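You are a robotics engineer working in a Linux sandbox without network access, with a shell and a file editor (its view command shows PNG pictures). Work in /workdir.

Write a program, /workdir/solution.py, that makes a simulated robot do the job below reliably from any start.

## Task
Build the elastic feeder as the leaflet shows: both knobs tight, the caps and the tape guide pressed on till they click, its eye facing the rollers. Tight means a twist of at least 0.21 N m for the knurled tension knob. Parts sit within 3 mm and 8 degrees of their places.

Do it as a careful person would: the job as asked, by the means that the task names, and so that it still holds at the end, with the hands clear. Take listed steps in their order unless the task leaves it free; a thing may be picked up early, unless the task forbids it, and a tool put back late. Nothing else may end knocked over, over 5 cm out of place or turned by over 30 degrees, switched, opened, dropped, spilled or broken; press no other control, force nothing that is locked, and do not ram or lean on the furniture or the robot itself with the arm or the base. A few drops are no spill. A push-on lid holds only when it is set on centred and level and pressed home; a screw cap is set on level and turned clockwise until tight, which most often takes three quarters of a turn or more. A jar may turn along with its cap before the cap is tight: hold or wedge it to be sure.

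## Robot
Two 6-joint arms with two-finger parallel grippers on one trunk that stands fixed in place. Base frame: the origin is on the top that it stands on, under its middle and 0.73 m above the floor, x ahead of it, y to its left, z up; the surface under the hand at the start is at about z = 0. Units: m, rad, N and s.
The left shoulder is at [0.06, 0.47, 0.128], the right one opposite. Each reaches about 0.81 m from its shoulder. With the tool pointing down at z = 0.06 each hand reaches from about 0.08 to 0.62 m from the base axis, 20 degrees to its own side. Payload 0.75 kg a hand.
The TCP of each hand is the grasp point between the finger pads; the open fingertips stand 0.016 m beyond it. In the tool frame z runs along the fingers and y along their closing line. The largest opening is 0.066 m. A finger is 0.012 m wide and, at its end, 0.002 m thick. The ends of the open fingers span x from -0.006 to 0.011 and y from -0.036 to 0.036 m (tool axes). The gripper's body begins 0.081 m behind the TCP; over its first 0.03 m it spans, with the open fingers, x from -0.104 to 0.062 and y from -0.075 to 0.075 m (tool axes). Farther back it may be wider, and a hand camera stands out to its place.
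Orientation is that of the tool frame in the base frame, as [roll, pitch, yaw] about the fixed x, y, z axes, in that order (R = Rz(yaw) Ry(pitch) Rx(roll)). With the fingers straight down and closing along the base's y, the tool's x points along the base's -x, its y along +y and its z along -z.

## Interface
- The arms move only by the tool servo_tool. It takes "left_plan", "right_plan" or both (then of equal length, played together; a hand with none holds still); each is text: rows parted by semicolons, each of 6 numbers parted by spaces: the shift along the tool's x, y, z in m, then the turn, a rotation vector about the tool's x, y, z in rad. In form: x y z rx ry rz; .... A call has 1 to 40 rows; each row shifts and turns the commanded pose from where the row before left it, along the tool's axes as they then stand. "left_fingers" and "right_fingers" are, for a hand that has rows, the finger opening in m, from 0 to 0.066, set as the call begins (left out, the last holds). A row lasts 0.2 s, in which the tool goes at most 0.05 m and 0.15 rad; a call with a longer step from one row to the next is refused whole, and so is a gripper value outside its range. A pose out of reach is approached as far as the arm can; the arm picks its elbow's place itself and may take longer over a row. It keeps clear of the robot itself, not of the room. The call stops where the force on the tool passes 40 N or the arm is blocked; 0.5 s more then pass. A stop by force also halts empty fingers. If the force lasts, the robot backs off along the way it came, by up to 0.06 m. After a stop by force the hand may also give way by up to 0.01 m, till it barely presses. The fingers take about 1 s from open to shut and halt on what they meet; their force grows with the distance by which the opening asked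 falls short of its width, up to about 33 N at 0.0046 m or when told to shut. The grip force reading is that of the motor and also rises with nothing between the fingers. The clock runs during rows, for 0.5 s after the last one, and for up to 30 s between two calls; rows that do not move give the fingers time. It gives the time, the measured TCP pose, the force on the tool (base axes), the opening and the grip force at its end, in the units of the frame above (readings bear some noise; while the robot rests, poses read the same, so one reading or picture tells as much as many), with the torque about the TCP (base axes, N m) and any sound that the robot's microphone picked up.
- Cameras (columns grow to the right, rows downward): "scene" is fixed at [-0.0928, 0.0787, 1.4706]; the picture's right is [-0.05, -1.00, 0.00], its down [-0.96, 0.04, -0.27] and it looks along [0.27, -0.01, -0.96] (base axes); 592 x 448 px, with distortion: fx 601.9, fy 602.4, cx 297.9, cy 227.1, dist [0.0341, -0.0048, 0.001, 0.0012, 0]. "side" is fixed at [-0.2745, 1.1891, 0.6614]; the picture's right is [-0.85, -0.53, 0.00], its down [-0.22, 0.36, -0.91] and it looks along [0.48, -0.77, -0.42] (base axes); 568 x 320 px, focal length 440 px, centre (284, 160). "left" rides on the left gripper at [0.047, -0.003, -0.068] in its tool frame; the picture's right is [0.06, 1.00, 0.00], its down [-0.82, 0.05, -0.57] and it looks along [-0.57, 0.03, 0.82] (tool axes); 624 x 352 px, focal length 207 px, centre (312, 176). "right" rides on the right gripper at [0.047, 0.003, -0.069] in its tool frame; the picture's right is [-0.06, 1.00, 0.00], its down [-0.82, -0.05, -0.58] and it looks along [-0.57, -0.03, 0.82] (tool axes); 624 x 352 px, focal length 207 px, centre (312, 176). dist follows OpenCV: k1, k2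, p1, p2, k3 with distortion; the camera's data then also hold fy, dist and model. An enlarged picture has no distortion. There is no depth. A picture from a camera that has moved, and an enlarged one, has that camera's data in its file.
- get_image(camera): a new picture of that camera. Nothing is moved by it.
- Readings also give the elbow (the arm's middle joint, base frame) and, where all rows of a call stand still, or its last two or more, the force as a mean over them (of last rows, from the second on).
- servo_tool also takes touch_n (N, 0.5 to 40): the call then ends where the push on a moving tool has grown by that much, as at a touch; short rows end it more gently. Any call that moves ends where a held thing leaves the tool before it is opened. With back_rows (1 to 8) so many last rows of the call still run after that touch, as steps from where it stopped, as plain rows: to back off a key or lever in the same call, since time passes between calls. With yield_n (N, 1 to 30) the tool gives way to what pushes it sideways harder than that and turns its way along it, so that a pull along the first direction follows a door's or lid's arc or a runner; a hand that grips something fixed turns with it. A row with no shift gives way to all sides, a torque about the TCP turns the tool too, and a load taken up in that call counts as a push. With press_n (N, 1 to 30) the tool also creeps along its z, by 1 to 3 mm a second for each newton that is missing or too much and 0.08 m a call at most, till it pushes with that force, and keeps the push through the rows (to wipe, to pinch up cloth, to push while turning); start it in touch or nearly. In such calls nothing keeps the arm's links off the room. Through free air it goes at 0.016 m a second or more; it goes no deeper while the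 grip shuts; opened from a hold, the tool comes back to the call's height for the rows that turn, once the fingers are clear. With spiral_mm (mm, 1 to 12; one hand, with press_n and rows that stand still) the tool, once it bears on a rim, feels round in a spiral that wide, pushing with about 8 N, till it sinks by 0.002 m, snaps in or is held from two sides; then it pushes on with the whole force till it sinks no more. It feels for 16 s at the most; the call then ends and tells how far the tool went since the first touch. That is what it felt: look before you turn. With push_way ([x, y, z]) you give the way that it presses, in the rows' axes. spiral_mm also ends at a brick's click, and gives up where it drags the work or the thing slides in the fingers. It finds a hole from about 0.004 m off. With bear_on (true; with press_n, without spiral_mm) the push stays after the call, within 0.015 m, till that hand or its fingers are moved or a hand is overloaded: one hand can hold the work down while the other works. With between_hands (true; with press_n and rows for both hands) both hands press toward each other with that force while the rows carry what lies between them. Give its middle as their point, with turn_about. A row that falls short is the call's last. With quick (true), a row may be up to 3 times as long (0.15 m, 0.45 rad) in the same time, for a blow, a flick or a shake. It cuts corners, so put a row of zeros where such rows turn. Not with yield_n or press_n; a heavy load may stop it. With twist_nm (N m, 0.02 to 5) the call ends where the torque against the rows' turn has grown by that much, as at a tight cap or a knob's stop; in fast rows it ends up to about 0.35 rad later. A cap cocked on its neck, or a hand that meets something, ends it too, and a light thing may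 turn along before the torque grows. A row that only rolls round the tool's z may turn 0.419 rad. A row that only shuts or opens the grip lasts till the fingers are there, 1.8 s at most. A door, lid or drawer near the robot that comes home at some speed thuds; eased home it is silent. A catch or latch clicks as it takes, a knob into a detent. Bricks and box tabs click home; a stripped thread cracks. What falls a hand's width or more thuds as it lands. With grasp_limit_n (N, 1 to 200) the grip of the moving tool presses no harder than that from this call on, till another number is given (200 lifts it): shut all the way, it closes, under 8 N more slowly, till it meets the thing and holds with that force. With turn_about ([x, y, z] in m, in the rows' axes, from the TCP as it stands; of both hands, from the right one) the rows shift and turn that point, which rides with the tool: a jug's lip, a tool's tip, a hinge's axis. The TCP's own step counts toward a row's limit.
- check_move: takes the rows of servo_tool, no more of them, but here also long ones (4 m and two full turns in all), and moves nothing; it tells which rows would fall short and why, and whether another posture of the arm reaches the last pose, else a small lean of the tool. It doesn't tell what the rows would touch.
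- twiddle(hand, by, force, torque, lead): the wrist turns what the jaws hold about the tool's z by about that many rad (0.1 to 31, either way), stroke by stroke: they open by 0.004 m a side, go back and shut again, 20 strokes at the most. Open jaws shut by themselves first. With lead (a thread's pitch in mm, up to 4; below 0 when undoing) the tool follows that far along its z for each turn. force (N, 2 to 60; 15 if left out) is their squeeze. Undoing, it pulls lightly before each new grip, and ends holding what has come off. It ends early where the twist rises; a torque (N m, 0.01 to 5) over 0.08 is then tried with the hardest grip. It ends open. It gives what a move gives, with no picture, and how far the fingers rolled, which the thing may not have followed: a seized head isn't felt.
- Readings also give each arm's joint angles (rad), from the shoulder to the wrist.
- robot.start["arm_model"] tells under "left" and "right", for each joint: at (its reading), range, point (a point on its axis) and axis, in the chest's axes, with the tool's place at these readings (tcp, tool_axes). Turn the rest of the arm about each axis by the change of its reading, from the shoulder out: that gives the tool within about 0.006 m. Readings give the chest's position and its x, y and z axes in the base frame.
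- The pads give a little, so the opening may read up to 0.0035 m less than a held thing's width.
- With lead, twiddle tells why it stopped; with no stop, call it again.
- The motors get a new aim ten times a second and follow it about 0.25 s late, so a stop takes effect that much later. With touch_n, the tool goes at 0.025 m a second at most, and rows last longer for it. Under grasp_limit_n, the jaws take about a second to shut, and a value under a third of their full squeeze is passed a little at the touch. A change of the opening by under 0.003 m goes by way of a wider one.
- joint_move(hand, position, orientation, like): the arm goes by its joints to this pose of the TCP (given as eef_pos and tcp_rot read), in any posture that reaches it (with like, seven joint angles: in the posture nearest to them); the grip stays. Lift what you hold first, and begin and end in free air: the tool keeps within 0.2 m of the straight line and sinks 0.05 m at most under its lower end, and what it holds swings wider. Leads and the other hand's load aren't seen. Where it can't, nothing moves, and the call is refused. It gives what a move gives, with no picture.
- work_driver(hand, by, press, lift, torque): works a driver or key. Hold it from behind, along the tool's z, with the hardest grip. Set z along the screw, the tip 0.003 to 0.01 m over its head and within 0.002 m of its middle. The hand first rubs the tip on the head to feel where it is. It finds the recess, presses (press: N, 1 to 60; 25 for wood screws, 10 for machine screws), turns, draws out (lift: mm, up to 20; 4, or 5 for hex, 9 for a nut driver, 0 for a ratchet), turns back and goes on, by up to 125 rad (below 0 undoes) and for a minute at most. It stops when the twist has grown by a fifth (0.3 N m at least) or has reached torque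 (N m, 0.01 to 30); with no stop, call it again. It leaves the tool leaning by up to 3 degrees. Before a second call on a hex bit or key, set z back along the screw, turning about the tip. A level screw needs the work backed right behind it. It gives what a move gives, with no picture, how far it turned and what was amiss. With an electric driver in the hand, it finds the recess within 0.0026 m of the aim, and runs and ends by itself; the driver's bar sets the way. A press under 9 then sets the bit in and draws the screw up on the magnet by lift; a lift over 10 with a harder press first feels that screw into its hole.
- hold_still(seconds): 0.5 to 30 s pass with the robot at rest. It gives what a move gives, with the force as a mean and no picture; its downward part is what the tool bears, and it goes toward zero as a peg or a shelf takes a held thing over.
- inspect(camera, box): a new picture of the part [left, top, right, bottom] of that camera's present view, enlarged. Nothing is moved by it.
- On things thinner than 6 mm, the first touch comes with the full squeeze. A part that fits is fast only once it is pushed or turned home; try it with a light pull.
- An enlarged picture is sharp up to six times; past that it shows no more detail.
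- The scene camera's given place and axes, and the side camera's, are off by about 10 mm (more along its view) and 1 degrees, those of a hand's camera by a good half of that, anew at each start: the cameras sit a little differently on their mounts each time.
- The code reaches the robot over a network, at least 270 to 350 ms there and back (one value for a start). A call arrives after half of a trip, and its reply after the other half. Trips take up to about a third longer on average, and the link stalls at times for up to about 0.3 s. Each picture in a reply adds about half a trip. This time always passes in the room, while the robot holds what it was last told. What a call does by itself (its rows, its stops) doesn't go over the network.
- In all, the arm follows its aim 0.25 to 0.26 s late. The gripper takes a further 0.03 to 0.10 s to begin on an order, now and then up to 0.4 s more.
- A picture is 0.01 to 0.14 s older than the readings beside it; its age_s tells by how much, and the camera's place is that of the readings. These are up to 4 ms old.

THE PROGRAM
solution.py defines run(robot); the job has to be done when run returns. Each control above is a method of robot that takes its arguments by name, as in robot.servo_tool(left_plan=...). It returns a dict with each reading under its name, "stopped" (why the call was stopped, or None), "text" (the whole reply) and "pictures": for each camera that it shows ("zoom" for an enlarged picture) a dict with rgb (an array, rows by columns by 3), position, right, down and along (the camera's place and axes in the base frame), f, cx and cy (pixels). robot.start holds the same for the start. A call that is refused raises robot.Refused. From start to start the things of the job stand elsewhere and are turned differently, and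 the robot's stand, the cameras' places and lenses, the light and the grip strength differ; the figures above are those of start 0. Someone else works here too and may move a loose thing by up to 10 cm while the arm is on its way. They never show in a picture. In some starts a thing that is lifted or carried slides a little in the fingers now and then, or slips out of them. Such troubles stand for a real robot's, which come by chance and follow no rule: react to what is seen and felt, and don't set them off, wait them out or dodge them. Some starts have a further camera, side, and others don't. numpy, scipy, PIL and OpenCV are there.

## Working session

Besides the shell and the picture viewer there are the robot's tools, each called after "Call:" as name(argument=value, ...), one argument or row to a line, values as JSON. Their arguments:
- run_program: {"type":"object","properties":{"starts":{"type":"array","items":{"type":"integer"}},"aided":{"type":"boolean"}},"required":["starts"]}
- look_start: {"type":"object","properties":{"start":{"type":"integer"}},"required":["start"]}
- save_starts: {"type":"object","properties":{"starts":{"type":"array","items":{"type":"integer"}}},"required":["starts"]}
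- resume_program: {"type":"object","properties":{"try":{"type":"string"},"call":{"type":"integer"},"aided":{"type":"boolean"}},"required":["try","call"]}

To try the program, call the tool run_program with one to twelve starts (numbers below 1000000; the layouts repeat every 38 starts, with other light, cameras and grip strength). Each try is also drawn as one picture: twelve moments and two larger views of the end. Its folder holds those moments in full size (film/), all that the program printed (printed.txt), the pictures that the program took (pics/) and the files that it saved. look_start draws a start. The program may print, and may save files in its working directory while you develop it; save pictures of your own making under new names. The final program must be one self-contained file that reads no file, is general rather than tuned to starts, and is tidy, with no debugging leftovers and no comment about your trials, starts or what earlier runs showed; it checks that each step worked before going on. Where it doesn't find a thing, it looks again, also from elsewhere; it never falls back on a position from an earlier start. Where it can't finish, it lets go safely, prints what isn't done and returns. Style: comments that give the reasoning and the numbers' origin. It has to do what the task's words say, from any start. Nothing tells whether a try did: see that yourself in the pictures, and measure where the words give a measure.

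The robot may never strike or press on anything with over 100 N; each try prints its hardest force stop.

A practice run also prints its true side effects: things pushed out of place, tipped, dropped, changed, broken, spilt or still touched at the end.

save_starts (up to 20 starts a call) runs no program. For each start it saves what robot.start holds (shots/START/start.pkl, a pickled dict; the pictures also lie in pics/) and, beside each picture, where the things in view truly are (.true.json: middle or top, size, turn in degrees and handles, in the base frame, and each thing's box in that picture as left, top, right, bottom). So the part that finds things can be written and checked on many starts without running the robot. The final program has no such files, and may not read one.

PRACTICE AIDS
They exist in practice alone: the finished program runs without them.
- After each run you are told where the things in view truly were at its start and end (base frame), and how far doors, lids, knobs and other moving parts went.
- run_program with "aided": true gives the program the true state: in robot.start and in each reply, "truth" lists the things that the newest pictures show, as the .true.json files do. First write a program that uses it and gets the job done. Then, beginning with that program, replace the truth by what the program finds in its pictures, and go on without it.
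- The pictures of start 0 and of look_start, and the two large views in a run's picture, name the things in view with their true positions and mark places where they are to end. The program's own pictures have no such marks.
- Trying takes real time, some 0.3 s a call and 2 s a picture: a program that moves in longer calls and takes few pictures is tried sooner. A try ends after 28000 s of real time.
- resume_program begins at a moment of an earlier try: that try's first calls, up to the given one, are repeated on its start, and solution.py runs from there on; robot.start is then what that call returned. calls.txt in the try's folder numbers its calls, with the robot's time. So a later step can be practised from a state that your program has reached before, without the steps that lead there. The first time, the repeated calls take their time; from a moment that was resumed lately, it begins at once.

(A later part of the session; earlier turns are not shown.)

```bash
cd /workdir; cat src/g_plan.py; cat dev/g9.py; cat dev/g2.py
```

```text
# ---------------------------------------------------------------- choosing the arm and the grip

# How far above a part's foot the fingertips stay, in mm: deep grips hold best and press in line.
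TIP_HEIGHT = {"small roller": 7, "large roller": 7, "spool": 22, "guide": 8, "cap": 4.5, "knob": 3,
              "collar": 2.5, "bridge": 2, "pad": 2, "plate": 2}
# Leaning the fingers outward lengthens the reach by 0.2 m per rad; leaning them back keeps the hand off the shoulder.
TILTS = np.array([0.0, 0.12, 0.24, 0.36, 0.48, -0.26, -0.52])
ROUND = np.arange(-180, 180, 10) * DEG
# The gap between each open finger and a part: wide to take it, narrow among the pins.
WIDE_GAP, NARROW_GAP = 8 * MM, 4 * MM
# The corners of the fingertips in the tool frame, and the most that the hand can lean before its body meets the table.
TIPS, STEEP = np.array([[-3, 0, 16], [6, 0, 16]]) * MM, 40 * DEG


def grip_on(part, yaw, tilt, ahead=0.0):
    """The tool's pose in the frame of a part that it holds; ahead is how far off the part's middle, toward yaw."""
    tool = pointing_down((0, 0, 0), yaw, tilt)
    tips = TIP_HEIGHT[part.kind] * MM
    held = min(part.shape.height - tips, 0.024)
    # The middle of the pads' touch lies on the part's axis. The fingers are centred 2 mm off the tool's z,
    # but a knob belongs on that z, round which the wrist rolls.
    tool[:2, 3] = -apply(tool, [0 if part.kind == "knob" else 2 * MM, 0, 0.016 - held / 2])[:2]
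    tool[2, 3] = tips - apply(tool, TIPS)[:, 2].min()
    return shifted(tool, about_z(yaw)[:, 0] * ahead)


def grip_across(shape, lean, yaw, tilt):
    """The tool's pose, in the frame on the table under a part with this lean, with the pads' ends on the part's middle."""
    tool = pointing_down((0, 0, 0), yaw, tilt)
    tool[:3, 3] = apply(attitude(shape, lean), UP * shape.height / 2) - apply(tool, [2 * MM, 0, 12 * MM])
    return shifted(tool, UP * max(0, 2.5 * MM - apply(tool, TIPS)[:, 2].min()))


def rise_over(part):
    """How far the hand rises from its grip until the fingertips are level with the part's top."""
    return part.top - (2 if part.lean else TIP_HEIGHT[part.kind]) * MM


def opening_for(part, gap):
    return min(0.066, 2 * (part.shape.radius + gap))


def turns_allowed(part):
    """Yaws of a grip in the part's frame: the bridge is held across, the guide's eye must lie between the fingers."""
    if part.kind == "bridge":
        return np.array([-90, 90]) * DEG
    if part.kind == "guide":
        return np.array([-110, -100, -90, -80, -70, 70, 80, 90, 100, 110]) * DEG
    return ROUND


def stances(part):
    """Pairs (tilt, ahead) for a grip. The bridge, which allows only two yaws, may instead be held off its middle."""
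    aheads = [0, -10, 10, -20, 20, -30, 30] if part.kind == "bridge" else [0]
    return np.array([(tilt, ahead * MM) for ahead in aheads for tilt in TILTS])


class Surroundings:
    """The table as it is for one part: all else on it, with ever wider margins."""

    def __init__(self, table, part):
        self.part, self.mishaps, self.base = part, table.mishaps, table.calibration.base
        self.reliefs = [table.relief(margin, [part]) for margin in (1.5 * MM, 4 * MM, 8 * MM, 14 * MM)]

    def site(self, pose, gap=WIDE_GAP):
        return Site(self, pose, rise_over(self.part) + 0.03, gap)

    def pin_site(self, step):
        return Site(self, self.base @ step.at(step.rest), step.entry - step.rest + 0.02, NARROW_GAP)

    def free_places(self, near, count):
        """Free places on the table, at least 4 cm apart and as close as can be to all the points near."""
        relief, shape = self.reliefs[0], self.part.shape
        room = cv2.distanceTransform((relief.heights == 0).astype(np.uint8), cv2.DIST_L2, 5) * relief.CELL
        places = places_in(np.array([[0.1, -0.5], [0.56, 0.5]]), 0.01)
        # Close to its shoulder an arm has to fold up too far.
        places = places[np.min([np.linalg.norm((places - shoulder)[:, :2], axis=1) for shoulder in SHOULDER.values()], 0) > 0.26]
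        spare = room[relief.cells(places)] - shape.radius
        # Room for the fingers is worth a longer reach.
        rank = np.max([np.linalg.norm(places[:, :2] - point[:2], axis=1) for point in near], 0) - 2 * np.minimum(spare, 0.04)
        chosen = []
        for i in np.argsort(rank):
            if len(chosen) < count and spare[i] > 0.012 and all(np.linalg.norm(places[i] - other) > 0.04 for other in chosen) \
                    and self.stands(places[i]):
                chosen.append(places[i])
        return chosen

    def stands(self, place):
        """The poses in which the part has room to stand at this place."""
        poses = [on_table(*place[:2], yaw) for yaw in (np.arange(0, 180, 30) * DEG if self.part.kind in ORIENTED else [0])]
        return [pose for pose in poses if self.reliefs[2].headroom(apply(pose, self.part.shape.foot)) >= 0]

    def free_sites(self, near):
        return [self.site(pose) for place in self.free_places(near, 10) for pose in self.stands(place)]


class Site:
    """A place where a part is taken or put, with the room round it. The hand comes down to it by rise."""

    def __init__(self, surroundings, pose, rise, gap):
        self.surroundings, self.part, self.pose, self.rise, self.gap = surroundings, surroundings.part, pose, rise, gap
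        self.points = hand_points(opening_for(self.part, 0), opening_for(self.part, gap))
        self.known = {}

    def cost(self, arm, grip):
        """How awkward this grip is here, from 0 to about 8; infinite where it can't be had."""
        tool = self.pose @ grip
        q = np.array([arm.readings_at(tool), arm.readings_at(shifted(tool, UP * self.rise))])
        spare = min((q - JOINT_LOW).min(), (JOINT_HIGH - q).min())
        if spare < 0.02:
            return np.inf
        points = apply(tool, self.points)
        room = sum(relief.headroom(points) > 0 for relief in self.surroundings.reliefs)
        # What has gone wrong from one side is better tried from another.
        mishaps = sum(np.linalg.norm((tool - other)[:2, 3]) < 0.03 and np.linalg.norm(turn_of(inverse(tool) @ other)) < 0.4
                      for other in self.surroundings.mishaps)
        # Joints near their limits leave no room for corrections, and neither does a tightly folded elbow.
        posture = 8 * max(0, 0.25 - spare) + 6 * max(0, q[0, 2] - 2.5) + 0.1 * abs(q[0, 5])
        return (np.inf, 6, 2, 0.5, 0)[room] + posture + 2 * mishaps

    def costs(self, arm):
        """The costs of all grips, by stance and yaw."""
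        if arm not in self.known:
            self.known[arm] = np.array([[self.cost(arm, grip_on(self.part, yaw, *stance)) for yaw in turns_allowed(self.part)]
                                        for stance in stances(self.part)])
        return self.known[arm]


class Carry:
    """The best way for one hand to take a part from source to target; its cost is infinite if there is none."""

    def __init__(self, arms, source, target):
        self.source, self.target, self.part = source, target, source.part
        yaws = turns_allowed(self.part)
        # A knob's knurled rim holds poorly in leaning fingers, and what is held off its middle tends to tip.
        unsteady = (abs(stances(self.part)) @ [14 if self.part.kind == "knob" else 4, 0.25 / MM])[:, None, None]
        total = np.array([source.costs(arm)[:, :, None] + target.costs(arm)[:, None] + unsteady for arm in arms])
        if self.part.kind in ORIENTED:
            # These fit only one way round, or half a turn from it.
            total[..., abs(np.sin(yaws[:, None] - yaws)) > 0.01] = np.inf
        best = hand, stance, first, last = np.unravel_index(np.argmin(total), total.shape)
        self.cost, self.arm = total[best], arms[hand]
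        self.grip, self.last_grip = (grip_on(self.part, yaws[k], *stances(self.part)[stance]) for k in (first, last))
        self.spin = yaws[last] - yaws[first]


class Righting:
    """The best carry for a fallen part. Taken with the wrist leant toward its top and set down with the wrist leant the
    other way, it makes nearly a quarter turn. Where the hand can't lean so, it is first moved to where it can."""
    TURNS, MOVES = [(np.pi, STEEP), (0, -STEEP)], [(np.pi, 0), (0, 0)]  # the hand's yaw and tilt

    def __init__(self, arms, surroundings):
        self.part, self.cost, self.spin = surroundings.part, np.inf, 0.0
        self.source, shape = surroundings.site(self.part.pose), self.part.shape
        for arm in arms:
            spots = surroundings.free_places([self.part.position, SHOULDER[arm.side]], 20)
            for yaw, tilt in self.TURNS + self.MOVES:
                turns = [yaw] if self.part.lean == ON_SIDE else ROUND
                grips = [grip_across(shape, self.part.lean, turn, tilt) for turn in turns]
                grip = min(grips, key=lambda grip: self.source.cost(arm, grip))
                taking, lean = self.source.cost(arm, grip) + 8 * (not tilt), self.part.lean - ON_SIDE * bool(tilt)
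                last_grip = grip_across(shape, lean, yaw, -tilt)
                if taking >= self.cost:
                    continue
                for target in [surroundings.site(on_table(*spot[:2], turn)) for spot in spots for turn in ROUND[::2]]:
                    cost = taking + target.cost(arm, last_grip)
                    if lean and cost < self.cost:
                        cost += min(target.cost(arm, grip_across(shape, lean, *turn)) for turn in self.TURNS)
                    if cost < self.cost:
                        self.cost, self.arm, self.grip, self.target, self.last_grip = cost, arm, grip, target, last_grip


def plan_step(table, arms, part, step):
    """The next carry that brings this part to its seat, and the cost of all that are needed.

    Where no hand can do it well alone, the part is first put down where the other hand can take it.
    """
    surroundings, plans = Surroundings(table, part), []
    if part.lean:
        righting = Righting(arms, surroundings)
        return righting.cost + 10, righting, False
    target = surroundings.pin_site(step)
    for gap, surcharge in ((WIDE_GAP, 0), (NARROW_GAP, 4)):
        source = surroundings.site(part.pose, gap)
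        direct = Carry(arms, source, target)
        plans.append((direct.cost + surcharge, direct))
        for spot in surroundings.free_sites(SHOULDER.values()) if direct.cost > 4 else []:
            first = Carry(arms, source, spot)
            plans.append((first.cost + Carry(arms, spot, target).cost + 4 + surcharge, first))
        if min(cost for cost, _ in plans) < 10:
            break
    cost, carry = min(plans, key=lambda plan: plan[0])
    return cost, carry, carry.target is target


def plan_strokes(table, arms, knob, pose):
    """The arm, its tilt and its yaws, clockwise, for the longest strokes on a knob at this pose; None if there are none."""
    site, yaws = Site(Surroundings(table, knob), pose, rise_over(knob) + 0.02, WIDE_GAP), turns_allowed(knob)
    plans = []
    for arm in arms:
        for (tilt, _), costs in zip(stances(knob), site.costs(arm)):
            for first in range(len(yaws)):
                order = (first - np.arange(len(yaws))) % len(yaws)
                length = np.argmin(costs[order] < 5)
                if length > 3:
                    merit = length - 10 * (tilt != 0) - 20 * abs(tilt) - 2 * costs[order[:length]].mean()
                    plans.append((merit, arm, tilt, yaws[first] - 10 * DEG * np.arange(length)))
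    return max(plans, key=lambda plan: plan[0])[1:] if plans else None


# ---------------------------------------------------------------- the way there

def yaw_of(tool):
    return heading(tool[:3, 1]) - np.pi / 2


def route(arm, goal, points, roomy, tight):
    """Tool poses from where the arm is to goal: round its shoulder, and as high as things on the way need.

    Beside things too tall to pass over, the relief with the tight margin counts in place of the roomy one.
    """
    start, pivot = arm.aimed_pose, SHOULDER[arm.side]
    ends = []
    for T in (start, goal):
        angle, waist = heading(T[:3, 3] - pivot), heading(T[:3, 3] - T[:3, 2] * HAND - pivot)
        ends.append([np.hypot(*(T[:2, 3] - pivot[:2])), angle, T[2, 3], wrap(yaw_of(T) - waist) + wrap(waist - angle)])
    ends = np.array(ends)
    lean = [about_z(-yaw_of(T)) @ T[:3, :3] for T in (start, goal)]
    change = ends[1] - ends[0]
    count = int(max(np.hypot(change[0], change[1] * ends[:, 0].max()) / 0.025, abs(change[1] + change[3]) / 0.1,
                    abs(change[3]) / 0.1)) + 2
    apart = np.maximum(0, abs(np.subtract.outer(np.arange(count), np.arange(count))) - 1)
    ways = []
    for inward in (0, 0.04, 0.08, 0.14, 0.22):
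        poses, lift, blocked = [], [], 0
        for share in np.linspace(0, 1, count):
            r, angle, z, yaw = ends[0] + change * share
            r -= inward * min(1, 1.5 * np.sin(np.pi * share))
            turn = about_z(angle + yaw) @ lean[0] @ turn_by(turn_of(lean[0].T @ lean[1]) * share)
            poses.append(frame((pivot[0] + r * np.cos(angle), pivot[1] + r * np.sin(angle), z), turn))
            below = apply(poses[-1], points)
            # Any loose part may have been moved, so the way also clears the tallest of them everywhere.
            gaps = [np.minimum(relief.gaps(below), below[:, 2] - SHAPES["spool"].top) for relief in (roomy, tight)]
            # No lift clears the robot's pole: such a way only counts as a bad one.
            blocked += sum(gap.min() < -0.4 for gap in gaps)
            needs = [0.015 - gap[gap > -0.4].min(initial=0.015) for gap in gaps]
            lift.append(needs[int(needs[0] > needs[1] + 0.12)])
        # Rise one step early and sink one late, and no steeper than 1 in 1.
        lift = (np.array(lift) - 0.025 * apart).max(1)
        poses = [shifted(T, UP * min(up, 0.3)) for T, up in zip(poses, lift)]
        ways.append((lift.max() + 0.3 * inward + 0.2 * blocked + 0.05 * sum(not arm.reaches(T) for T in poses), poses))
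    return min(ways, key=lambda way: way[0])[1]
from g2 import *
t,A=load('030_start22',-1); p=[p for p in t.loose if p.kind=='bridge'][0]
S=Surroundings(t,p); site=S.site(p.pose,NARROW_GAP); pts=site.points; arm=A[1]
for yaw in turns_allowed(p):
    print('yaw',round(yaw/DEG),'aheads -40..40; headroom mm at margins 1.5 (x: out of reach)')
    for tilt in (-.66,-.52,-.39,-.26,0,.24,.36,.48,.6,.7):
        row=[]
        for ahead in np.arange(-40,41,10)*MM:
            tool=p.pose@grip_on(p,yaw,tilt,ahead); q=np.array([arm.readings_at(tool),arm.readings_at(shifted(tool,UP*site.rise))])
            spare=min((q-JOINT_LOW).min(),(JOINT_HIGH-q).min())
            row.append('%4d%s'%(S.reliefs[0].headroom(apply(tool,pts))/MM,'x' if spare<.02 else ' '))
        print('%5.2f'%tilt,''.join(row))
from ld import *
import sys,time
g=src(); globals().update(g)
def load(d,k=0):
    r=Run(d); n,name,x,cov,gm,loose,leaf,corr,arms=r.keep['steps'][k]
    cal=Calibration(); cal.x=x.copy(); cal.given_mount=gm
    t=Table(cal); t.leaflet=leaf
    for kind,pose,score,shades in loose:
        p=Part(kind,pose.copy(),score); p.shades=list(shades); t.loose.append(p)
    for s in STEPS[:k%len(r.keep['steps'])+1]: t.assign(Part(s.kind,np.eye(4),1),s)
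    A=[]
    for side in SHOULDER:
        a=Arm.__new__(Arm); a.side=side; a.calibration=cal; A.append(a)
    return t,A
RUNS=sorted(d for p in('024','027','028') for d in glob.glob('/workdir/runs/%s_start*'%p))
if __name__=='__main__':
    for d in RUNS:
        t,A=load(d); L=t.leaflet
        def ld(p):
            pts=apply(p.pose,p.shape.foot); q=apply(inverse(L),pts)
            return np.hypot(np.maximum(-q[:,0],0),np.maximum(abs(q[:,1])-LEAFLET[1],0)).min()
        near=sorted((ld(p),p.kind) for p in t.loose)[:2]
        gaps=sorted((np.linalg.norm(apply(a.pose,a.shape.foot)[:,None,:2]-apply(b.pose,b.shape.foot)[None,:,:2],axis=-1).min(),a.kind,b.kind) for i,a in enumerate(t.loose) for b in t.loose[:i])[:1]
        print(os.path.basename(d),L[:2,3].round(2),round(heading(L[:,0])/DEG),[(k,round(v*1e3)) for v,k in near],[(round(v*1e3),a,b) for v,a,b in gaps], 'reach %.2f'%max(min(np.linalg.norm((p.position-s)[:2]) for s in SHOULDER.values()) for p in t.loose))
    t,A=load('028_start22',-1); p=[p for p in t.loose if p.kind=='bridge'][0]; p.pose=on_table(.523,-.256,61*DEG)
    S=Surroundings(t,p); site=S.site(p.pose,NARROW_GAP)
    for along in (-.03,-.02,-.01,0,.01,.02,.03):
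        print(along,np.array([[site.cost(A[1],frame((0,along,0))@grip_on(p,y,tl)) for tl in TILTS] for y in turns_allowed(p)]).round(1).tolist())
```

```bash
cd /workdir; cat src/e_find.py; cat src/c_arm.py
```

```text
# ---------------------------------------------------------------- finding things

# Where things may lie, as (x, y) from and to, and the cell of a view from above.
AREA, CELL = np.array([[0.0, -0.72], [0.74, 0.72]]), 2.5 * MM


def around(position, reach):
    return np.array([position[:2] - reach, position[:2] + reach])


def places_in(area, step):
    return np.stack(np.meshgrid(*[np.arange(a, b + step / 2, step) for a, b in area.T], [0.0]), -1).reshape(-1, 3)


def cells_shown(picture, area=AREA):
    """The grid of places on the table, within area, that covers this picture."""
    coarse = places_in(area, 0.02) + UP * 0.02
    local = apply(inverse(picture.pose), coarse)
    shown = coarse[picture.shows(picture.pixels(local), -20) & (local[:, 2] > 0.02)]
    if not len(shown):
        return None
    spans = [np.arange(a - 0.04, b + 0.04, CELL) for a, b in zip(shown.min(0)[:2], shown.max(0)[:2])]
    return np.stack(np.meshgrid(*spans, [0.0], indexing="ij"), -1)[:, :, 0]


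def stands_out(layer, covers, yaws, reach):
    """For each cell: how much more of layer lies on a shape centred there than round it, and the best yaw."""
    x, y = np.mgrid[-reach:reach + 1, -reach:reach + 1] * CELL
    scores = []
    for yaw in yaws:
        u, v = x * np.cos(yaw) + y * np.sin(yaw), y * np.cos(yaw) - x * np.sin(yaw)
        inside, beside = covers(u, v, -1 * MM), covers(u, v, 8 * MM) & ~covers(u, v, 2.5 * MM)
        scores.append(cv2.filter2D(layer, -1, inside / inside.sum() - beside / beside.sum(), borderType=cv2.BORDER_CONSTANT))
    return np.max(scores, 0), np.asarray(yaws)[np.argmax(scores, 0)]


def find_base(picture):
    """The base's place (x, y, yaw), as the green oblong of its size; its direction is still open."""
    cells = cells_shown(picture)
    layer = picture.sample(picture.project(cells + UP * BASE_TOP), picture.likeness("green"))
    score, yaw = stands_out(layer, lambda x, y, margin: (abs(x) < BASE_HALF[0] + margin) & (abs(y) < BASE_HALF[1] + margin),
                            np.arange(0, 180, 3) * DEG, 68)
    best = np.unravel_index(np.argmax(score), score.shape)
    return np.r_[cells[best][:2], yaw[best]] if score[best] > 0.45 else None


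def lettering(picture, pose):
    """Above 0 if the base (pose in the camera) lies as thought, below if half a turn round: its name is at -x, -y."""
    points = np.array([(x, y, BASE_TOP / MM) for y in (-55, -53, -51, -45, -43, -41) for x in range(-130, -36, 2)]) * MM
    verdict = 0
    for sign in (1, -1):
        at = seen_at(picture, pose[None], points * [sign, sign, 1])
        name, beside = picture.sample(at, picture.tint)[0, :, 2].reshape(2, -1)
        clear = picture.shows(at).reshape(2, -1).all(0) & (picture.sample(at, picture.likeness("green")).reshape(2, -1)[1] > 0.5)
        verdict += sign * np.clip(name - beside, -0.2, 0.5) @ clear / len(clear)
    return verdict


# The leaflet is an A3 card that leans back: how far its top is behind its lower edge, half its width, its height.
LEAFLET = np.array([0.153, 0.2125, 0.255])


def find_leaflet(pictures):
    """The frame at the middle of the leaflet's lower edge, from where card meets wood there and up its sides."""
    marks = [((0.03, across, 0.03), (-0.06, across, 0)) for across in np.linspace(-0.95, 0.95, 14)]
    marks += [((up, 0.97 * sign, up), (up, 1.04 * sign, up)) for up in np.linspace(0.03, 0.3, 6) for sign in (-1, 1)]
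    card, beside = np.array(marks).transpose(1, 0, 2) * LEAFLET
    places = np.array([on_table(x, y, yaw) for x in np.arange(0.35, 0.7, 0.01) for y in np.arange(-0.36, 0.36, 0.01)
                       for yaw in np.arange(-6, 7, 3) * DEG])
    score = 0
    for picture in pictures:
        poses = inverse(picture.pose) @ places
        score += (picture.sample(seen_at(picture, poses, card), picture.likeness("not wood"))
                  * picture.sample(seen_at(picture, poses, beside), picture.likeness("wood"))).mean(1)
    return places[np.argmax(score)] if score.max() > 0.6 else None


def on_top(picture, pose, radius):
    """Whether a circle round this place shows mostly wood or the base, unlike one beyond the table's edge."""
    at = picture.project(apply(pose, ring(radius, 0)[0]))[None]
    return sum(picture.sample(at, picture.likeness(colour)).mean() for colour in ("wood", "green")) > 0.55


def find_parts(picture, kinds, level, area=AREA):
    """[(score, kind, pose)] for whatever looks like an upright part of these kinds; level(xy) is the height there."""
    cells, found = cells_shown(picture, area), []
    for kind in kinds if cells is not None else []:
        shape = SHAPES[kind]
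        at = picture.project(cells + UP * shape.height)
        layer = picture.sample(at, picture.likeness(shape.colour))
        score, yaw = stands_out(layer, shape.covers, shape.yaws, 26 if kind == "bridge" else 15)
        if kind == "spool":
            # Card is nearly the colour of the wood; the dark bore in its middle marks a spool better.
            light = picture.sample(at, picture.tint)[..., 2].copy()
            bore = cv2.blur(light, (9, 9)) - cv2.GaussianBlur(light, (0, 0), 0.8)
            score = np.minimum(bore, 1) * (cv2.blur(layer, (15, 15)) > 0.4)
        peaks = np.argwhere((score == cv2.dilate(score, np.ones((5, 5)))) & (score > 0.25))
        for i, j in sorted(peaks, key=lambda peak: -score[tuple(peak)])[:6]:
            guess = inverse(picture.pose) @ frame(cells[i, j] + UP * level(cells[i, j]), about_z(yaw[i, j]))
            pose, quality = max((best_pose(picture, shape, guess @ frame(turn=about_z(turn)), grid(10 * MM, 2 * MM), 2 * MM)
                                 for turn in (np.array([-3, 0, 3]) * DEG if kind == "bridge" else [0])), key=lambda fit: fit[1])
            pose, quality = best_pose(picture, shape, pose, grid(1.5 * MM, 0.75 * MM), 1.5 * MM)
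            found.append((quality, kind, picture.pose @ pose))
    return found


# ---------------------------------------------------------------- self-calibration

# Each joint's gear has about this much play, which no calibration removes.
PLAY = np.array([0.12, 0.06, 0.06, 0.12, 0.12, 0.13]) * DEG


class Calibration:
    """A Kalman filter over both arms' joint offsets, both hand cameras' mounts and the base's place.

    The readings are off by degrees, but by a steady angle in each joint, and every look at the base
    tells where the camera truly is.
    """
    START = {"left": 0, "right": 12}

    def __init__(self):
        arm = np.r_[np.array([1.5, 1.2, 1.2, 4, 2.5, 3]) * DEG, [7 * MM] * 3, [0.6 * DEG] * 3]
        self.x = np.zeros(27)
        self.covariance = np.diag(np.r_[arm, arm, 1, 1, 1] ** 2)
        self.given_mount = {}

    def offsets(self, side, x=None):
        return (self.x if x is None else x)[self.START[side]:][:6]

    def mount(self, side, x=None):
        return self.given_mount[side] @ small((self.x if x is None else x)[self.START[side] + 6:][:6])

    def camera(self, side, q, x=None):
        return forward(side, q + self.offsets(side, x)) @ self.mount(side, x)

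    @property
    def base(self):
        return on_table(*self.x[24:])

    def place_base(self, place, spread):
        """Forgets where the base was and takes it to be at place (x, y, yaw), give or take spread."""
        self.x[24:] = place
        self.covariance[24:], self.covariance[:, 24:] = 0, 0
        self.loosen_base(spread)

    def loosen_base(self, spread):
        self.covariance[24:, 24:] += np.diag(np.array([spread, spread, spread / BASE_HALF[0]]) ** 2)

    def expect_base(self, side, q):
        """The base's pose in this camera, its slope against the state, and the covariance from play."""
        def pose(x, play=0):
            return inverse(self.camera(side, q + play, x)) @ on_table(*x[24:])

        guess = pose(self.x)
        H = slope(lambda x: six_of(inverse(guess) @ pose(x)), self.x)
        G = H[:, self.START[side]:][:, :6] * PLAY
        return guess, H, G @ G.T + np.diag([0.1 * MM] * 3 + [0.02 * DEG] * 3) ** 2

    def update(self, miss, H, noise):
        gain = self.covariance @ H.T @ np.linalg.inv(H @ self.covariance @ H.T + noise)
        self.x = self.x + gain @ miss
        self.covariance = self.covariance - gain @ H @ self.covariance
        self.covariance = (self.covariance + self.covariance.T) / 2

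    def see_base(self, side, q, picture, reach):
        """Learns from a picture of the base; returns where this camera sees it, or None."""
        guess, H, play = self.expect_base(side, q)
        expected = H @ self.covariance @ H.T + play
        fit = fit_base(picture, guess, expected + np.diag([2 * MM, 2 * MM, 0, 0, 0, 0.5 * DEG]) ** 2, reach)
        if fit is None:
            return None
        pose, information, prior = fit
        # The fit leans on the guess; taking that pull out again leaves what the picture alone says.
        alone = np.linalg.inv(information + prior * 1e-3)
        step = six_of(inverse(guess) @ pose)
        miss = step + alone @ prior @ step
        surprise = miss @ np.linalg.solve(expected + alone, miss)
        if surprise > 25:
            # Far more than chance gives for six numbers: the base, which is loose, has moved.
            self.loosen_base(5 * MM)
        self.update(miss, H, alone + play)
        #D dbg('base', side, 'surprise %.1f' % surprise, (self.x[24:] * [1e3, 1e3, 1 / DEG]).round(1), (six_of(inverse(self.base) @ picture.pose @ pose) / np.repeat([MM, DEG], 3)).round(1))
        return pose


# ---------------------------------------------------------------- moving an arm

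def friction_lag(q, direction):
    """How far each joint's reading stays from its command after a move in the given directions (+1, -1).

    The shoulder's and elbow's friction grows with the weight that they hold up, and they sag.
    """
    elbow_arm = FOREARM * np.sin(q[1] + q[2])
    shoulder_arm = 0.306 * np.sin(q[1] + 0.2) + elbow_arm
    rising = np.array([-0.0024, 0.005, 0.0, -0.002, -0.002, -0.0037])
    falling = np.array([0.0024, 0.008 + 0.078 * shoulder_arm, 0.042 * elbow_arm, 0.002, 0.002, 0.0037])
    return np.where(direction > 0, rising, falling)


# A joint is only turned back for more than this, since crossing its friction costs some accuracy.
WORTH_TURNING = np.array([1, 3, 2, 0.3, 0.3, 0.3]) / 1000
# The joints' stiffness in N m per rad, from pressing on the base and on a tight knob.
STIFFNESS = np.array([61, 320, 280, 111, 53, 15])


class Arm:
    """Moves one arm in true poses: it allows for the readings' offsets and for the joints' friction.

    aim: the joint readings wanted. command: the robot's commanded pose, which the rows shift.
    trim: what this arm has been found to need on top of that (outward, sideways, up, roll).
    """

    def __init__(self, robot, side, calibration):
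        self.robot, self.side, self.calibration = robot, side, calibration
        self.lens = Picture(robot.get_image(camera=side)["pictures"][side])
        start = forward(side, self.counted(robot.start["arm_model"][side]["at"]))
        calibration.given_mount[side] = inverse(start) @ self.lens.pose
        self.sounds, self.woods = [], []
        self.direction, self.trim = np.ones(6), np.zeros(4)
        self.take(robot.start)
        self.lose_track()
        # What the hand holds, and the tool's pose in that part's frame.
        self.load, self.grip = None, None

    def counted(self, angles):
        """The third reading stands for no joint, and the left arm counts its waist and rolls the other way."""
        return np.delete(angles, 2) * ([-1, 1, 1, -1, 1, -1] if self.side == "left" else 1)

    def take(self, reply):
        self.reply, self.width = reply, reply[self.side + "_grip_width"]
        read = frame(reply[self.side + "_eef_pos"], Rotation.from_euler("xyz", reply[self.side + "_tcp_rot"]).as_matrix())
        # Pose and joints are about equally noisy, 0.3 mm at the hand.
        self.q = (joints_for(self.side, read) + self.counted(reply[self.side + "_joint angles"])) / 2
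        self.sounds += re.findall("snap|pop", str(reply.get("heard")))
        self.hitch = reply.get("stopped") or "out of reach" in reply["text"] and "a pose was out of reach"

    def lose_track(self):
        """After a hitch the robot commands about the measured pose, but may have backed off by a centimetre."""
        self.aim = self.farthest = self.q
        self.command, self.lost, self.landed = self.command_for(self.q), True, False

    @property
    def pose(self):
        return forward(self.side, self.q + self.calibration.offsets(self.side))

    @property
    def aimed_pose(self):
        return forward(self.side, self.aim + self.calibration.offsets(self.side))

    @property
    def twist(self):
        """The torque against a clockwise turn. It is the wrist motor's own, so it has little friction in it."""
        return -forward(self.side, self.q)[:3, 2] @ self.reply[self.side + "_torque"]

    @property
    def tip(self):
        """The point that matters, in the tool frame: the foot of a held part, else the TCP."""
        return inverse(self.grip)[:3, 3] if self.load else np.zeros(3)

    @property
    def give(self):
        """How far the joints' softness lets the tip shift sideways for each newton that pushes it up."""
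        levers = slope(lambda q: apply(forward(self.side, q), self.tip), self.q)
        return levers / STIFFNESS @ levers[2] * [1, 1, 0]

    def holds(self, part):
        # The pads give, and a waist is narrower than the rim.
        return -6 * MM < self.width - 2 * part.shape.radius < 2 * MM

    def readings_at(self, pose):
        return joints_for(self.side, pose) - self.calibration.offsets(self.side)

    def reaches(self, pose):
        q = self.readings_at(pose)
        return bool((q > JOINT_LOW).all() and (q < JOINT_HIGH).all())

    def command_for(self, aim):
        """The pose to command so that the joints come to rest at these readings."""
        command = forward(self.side, aim - friction_lag(aim, self.direction) + np.r_[np.zeros(5), self.trim[3]])
        return shifted(command, about_z(aim[0]) @ self.trim[:3])

    def path_through(self, poses, step, start=None):
        """Joint readings along straight lines through the poses; the wrist rolls the way that its range allows."""
        path, offsets = [self.aim if start is None else start], self.calibration.offsets(self.side)
        for pose in poses:
            first, last = path[-1], self.readings_at(pose)
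            origin = forward(self.side, first + offsets)[:3, 3]
            count = int(max(np.linalg.norm(pose[:3, 3] - origin) / step, abs(last - first).max() / 0.11)) + 1
            for share in np.arange(1, count + 1) / count:
                between = forward(self.side, first + (last - first) * share + offsets)
                between[:3, 3] = origin + (pose[:3, 3] - origin) * share
                path.append(np.clip(self.readings_at(between), JOINT_LOW - 0.04, JOINT_HIGH + 0.04))
        return path[1:]

    def aim_at(self, aim):
        """Makes these readings the aim and notes which joints turn back for them; returns the pose to command."""
        onward = (aim - self.farthest) * self.direction
        self.aim, self.farthest, self.landed = aim, np.where((onward > 0) | (onward < -WORTH_TURNING), aim, self.farthest), False
        self.direction = np.where(onward < -WORTH_TURNING, -self.direction, self.direction)
        return self.command_for(aim)

    def follow(self, path, fingers=None, rest=0, **options):
        """Plays a path of joint readings, each commanded ahead by its friction."""
        self.play([row for aim in path for row in self.rows_to(self.aim_at(aim))] + [np.zeros(6)] * rest, fingers, **options)

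    def rows_to(self, command):
        step = six_of(inverse(self.command) @ command)
        count = int(max(np.linalg.norm(step[:3]) / 0.049, np.linalg.norm(step[3:]) / 0.149)) + 1
        if abs(step[:5]).max() < 2e-5:
            # A row that only rolls may be longer.
            step[:5], count = 0, int(abs(step[5]) / 0.41) + 1
        self.command = command
        return [np.r_[turn_by(step[3:] * k / count).T @ step[:3], step[3:]] / count for k in range(count)]

    def play(self, rows, fingers=None, **options):
        if fingers is not None:
            options[self.side + "_fingers"] = float(np.clip(fingers, 0, 0.066))
        for first in range(0, len(rows), 40):
            plan = "; ".join(" ".join("%.6f" % v for v in row) for row in rows[first:first + 40])
            self.take(self.robot.servo_tool(**{self.side + "_plan": plan}, **options))
            #D note_move(self, self.reply, rows, options)
            if self.hitch:
                return self.lose_track()

    def go(self, pose, step, **options):
        self.follow(self.path_through([pose], step), **options)

    def set_fingers(self, opening):
        """Opens or shuts on the spot; five still rows give the fingers their second."""
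        self.play([np.zeros(6)] * 5, opening)

    def push(self, force):
        """Leans on what is under the hand. Each joint aims past by its share, so no force goes sideways."""
        lever = slope(lambda q: forward(self.side, q + self.calibration.offsets(self.side))[2, 3:], self.aim)[0]
        rows = [self.rows_to(self.command_for(self.aim - share * force * lever / STIFFNESS)) for share in (0.6, 0.8, 1)]
        self.play(sum(rows, []) + [np.zeros(6)] * 3)

    def ease(self):
        """Takes a push off by aiming at the height reached, with no joint turning back: that could pull."""
        self.farthest = self.readings_at(shifted(self.aimed_pose, UP * (self.pose - self.aimed_pose)[2, 3]))
        self.follow([self.farthest], rest=1)

    def miss(self, pose):
        """What the tip lacks to be where pose has it, in the trim's terms."""
        shift = apply(pose, self.tip) - apply(self.pose, self.tip)
        return np.r_[about_z(-self.aim[0]) @ shift, turn_of(inverse(self.pose) @ pose)[2]]

    def lower(self, pose):
        """A pose under the present one, leant about the tip by up to 2 degrees if that keeps the shoulder from turning back.

        A stretched arm sinks by its elbow while its shoulder lifts, and a lifting shoulder gives way to any push.
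        """
        pivot = frame(apply(pose, self.tip), about_z(self.aim[0]))

        def leant(angle):
            return pivot @ frame(turn=about_y(angle)) @ inverse(pivot) @ pose

        shoulder = self.readings_at(pose)[1]
        if shoulder >= self.aim[1]:
            return pose
        return leant(np.clip(0.01 * (self.aim[1] - shoulder) / (self.readings_at(leant(0.01))[1] - shoulder), -2 * DEG, 2 * DEG))

    def land(self, pose, way=(), fingers=None):
        """Comes to pose from above and from one side, always alike: then the hand stops within 0.3 mm of where
        it stopped before, while small corrections on the spot get lost in the joints' friction and play."""
        above = joints_for(self.side, shifted(pose, about_z(heading(pose[:3, 3] - SHOULDER[self.side])) @ [0, -6 * MM, 12 * MM]))
        # The shoulder has to come from above even where the elbow alone would do.
        above[1] = min(above[1], joints_for(self.side, pose)[1] - 0.01)
        above = forward(self.side, above)
        if way:
            self.follow(self.path_through([*way, above], 0.03), fingers, rest=1)
        else:
            self.jump(above)
        if not self.hitch:
            self.jump(pose)
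        self.landed = not self.hitch
        # The shoulder sinks while it waits, so the height is learnt at once.
        self.trim[2] = np.clip(self.trim[2] + 0.8 * self.landed * self.miss(self.aimed_pose)[2], -0.012, 0.012)

    def settle(self, pose, within):
        """Unless the hand is within that much of pose, lands there, mending the last miss; returns whether it moved."""
        outward, sideways, up, roll = self.miss(pose)
        # The roll counts as a length on the bridge.
        if np.linalg.norm([outward, sideways, roll * 0.03]) < within and abs(up) < 2.5 * MM \
                and np.linalg.norm(turn_of(inverse(self.pose) @ pose)) < 2 * DEG:
            return False
        self.trim = np.clip(self.trim + self.landed * self.miss(self.aimed_pose) * [0.9, 0.9, 0, 0.9], -0.02, 0.02)
        self.land(pose)
        return True

    def rise(self, by):
        self.go(shifted(self.aimed_pose, UP * by), step=0.015)

    def jump(self, pose):
        """Goes by the joints to pose, which over a few centimetres is straight enough.

        Rows each leave a little error in the robot's commanded pose; this sets it exactly.
        """
        command = self.aim_at(np.clip(self.readings_at(pose), JOINT_LOW - 0.04, JOINT_HIGH + 0.04))
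        like = np.insert(self.counted(np.insert(joints_for(self.side, command), 2, 0)), 2, 0)
        try:
            self.take(self.robot.joint_move(hand=self.side, position=command[:3, 3].tolist(), like=like.tolist(),
                                            orientation=Rotation.from_matrix(command[:3, :3]).as_euler("xyz").tolist()))
        except self.robot.Refused:
            # Rows get as near as the arm can.
            return self.play(self.rows_to(command))
        #D note_move(self, self.reply, [], {})
        self.command, self.lost = command, False
        if self.hitch:
            self.lose_track()

    def look(self, box=None):
        """A picture from this hand (box: a part of it, enlarged) with the camera's calibrated pose."""
        if box is None:
            reply = self.robot.get_image(camera=self.side)
        else:
            reply = self.robot.inspect(camera=self.side, box=[int(v) for v in box])
        picture = Picture(reply["pictures"][self.side if box is None else "zoom"])
        # The arm creeps on after a move, so the joints are taken from the picture's own pose.
        self.q = joints_for(self.side, picture.pose @ inverse(self.calibration.given_mount[self.side]))
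        picture.pose = self.calibration.camera(self.side, self.q)
        wood = picture.wood_colour() if box is None else None
        if wood is not None:
            self.woods.append(wood)
        picture.balance(np.median(self.woods, 0) if self.woods else np.log(picture.rgb.mean((0, 1)) + 5))
        #D note_picture(picture, self)
        return picture

    def zoom_on(self, shape, pose, slack):
        """An enlarged picture of a shape at this pose, with slack round it."""
        camera = self.calibration.camera(self.side, self.q)
        local = apply(inverse(camera) @ pose, hull(shape))
        at, size = self.lens.pixels(local), self.lens.size
        low, high = at.min(0), at.max(0)
        # Pictures stay sharp up to six times.
        half = np.clip((((high - low) / 2 + slack * self.lens.focal / local[:, 2].mean()) / size).max(), 1 / 12, 1 / 2) * size
        middle = np.clip((low + high) / 2, half, size - half)
        return self.look(np.r_[middle - half, middle + half].round())


class Overview:
    """The fixed camera over the table; its given pose is corrected once the hands know where the base is."""

    def __init__(self, robot):
        self.robot, self.correction, self.wood = robot, np.eye(4), None

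    def look(self, box=None):
        if box is None:
            picture = Picture(self.robot.get_image(camera="scene")["pictures"]["scene"])
            wood = picture.wood_colour()
            self.wood = np.log(picture.rgb.mean((0, 1)) + 5) if wood is None else wood
        else:
            picture = Picture(self.robot.inspect(camera="scene", box=[int(v) for v in box])["pictures"]["zoom"])
        picture.pose = self.correction @ picture.pose
        picture.balance(self.wood)
        #D note_picture(picture, None)
        return picture

    def tiles(self, whole, places):
        """Enlarged pictures that cover these places; they overlap by more than a part's size."""
        at, size, overlap = whole.project(places), whole.size / 2.6, 30
        at = at[whole.shows(at)]
        if len(at):
            low, high = at.min(0), np.maximum(at.max(0), at.min(0) + size)
            counts = np.ceil((high - low - overlap) / (size - overlap) - 1e-6).astype(int)
            for x in np.linspace(low[0], high[0] - size[0], counts[0]):
                for y in np.linspace(low[1], high[1] - size[1], counts[1]):
                    corner = np.minimum([x, y], whole.size - size)
                    if ((at > corner + overlap / 2) & (at < corner + size - overlap / 2)).all(1).any():
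                        yield self.look(np.r_[corner, corner + size])
```

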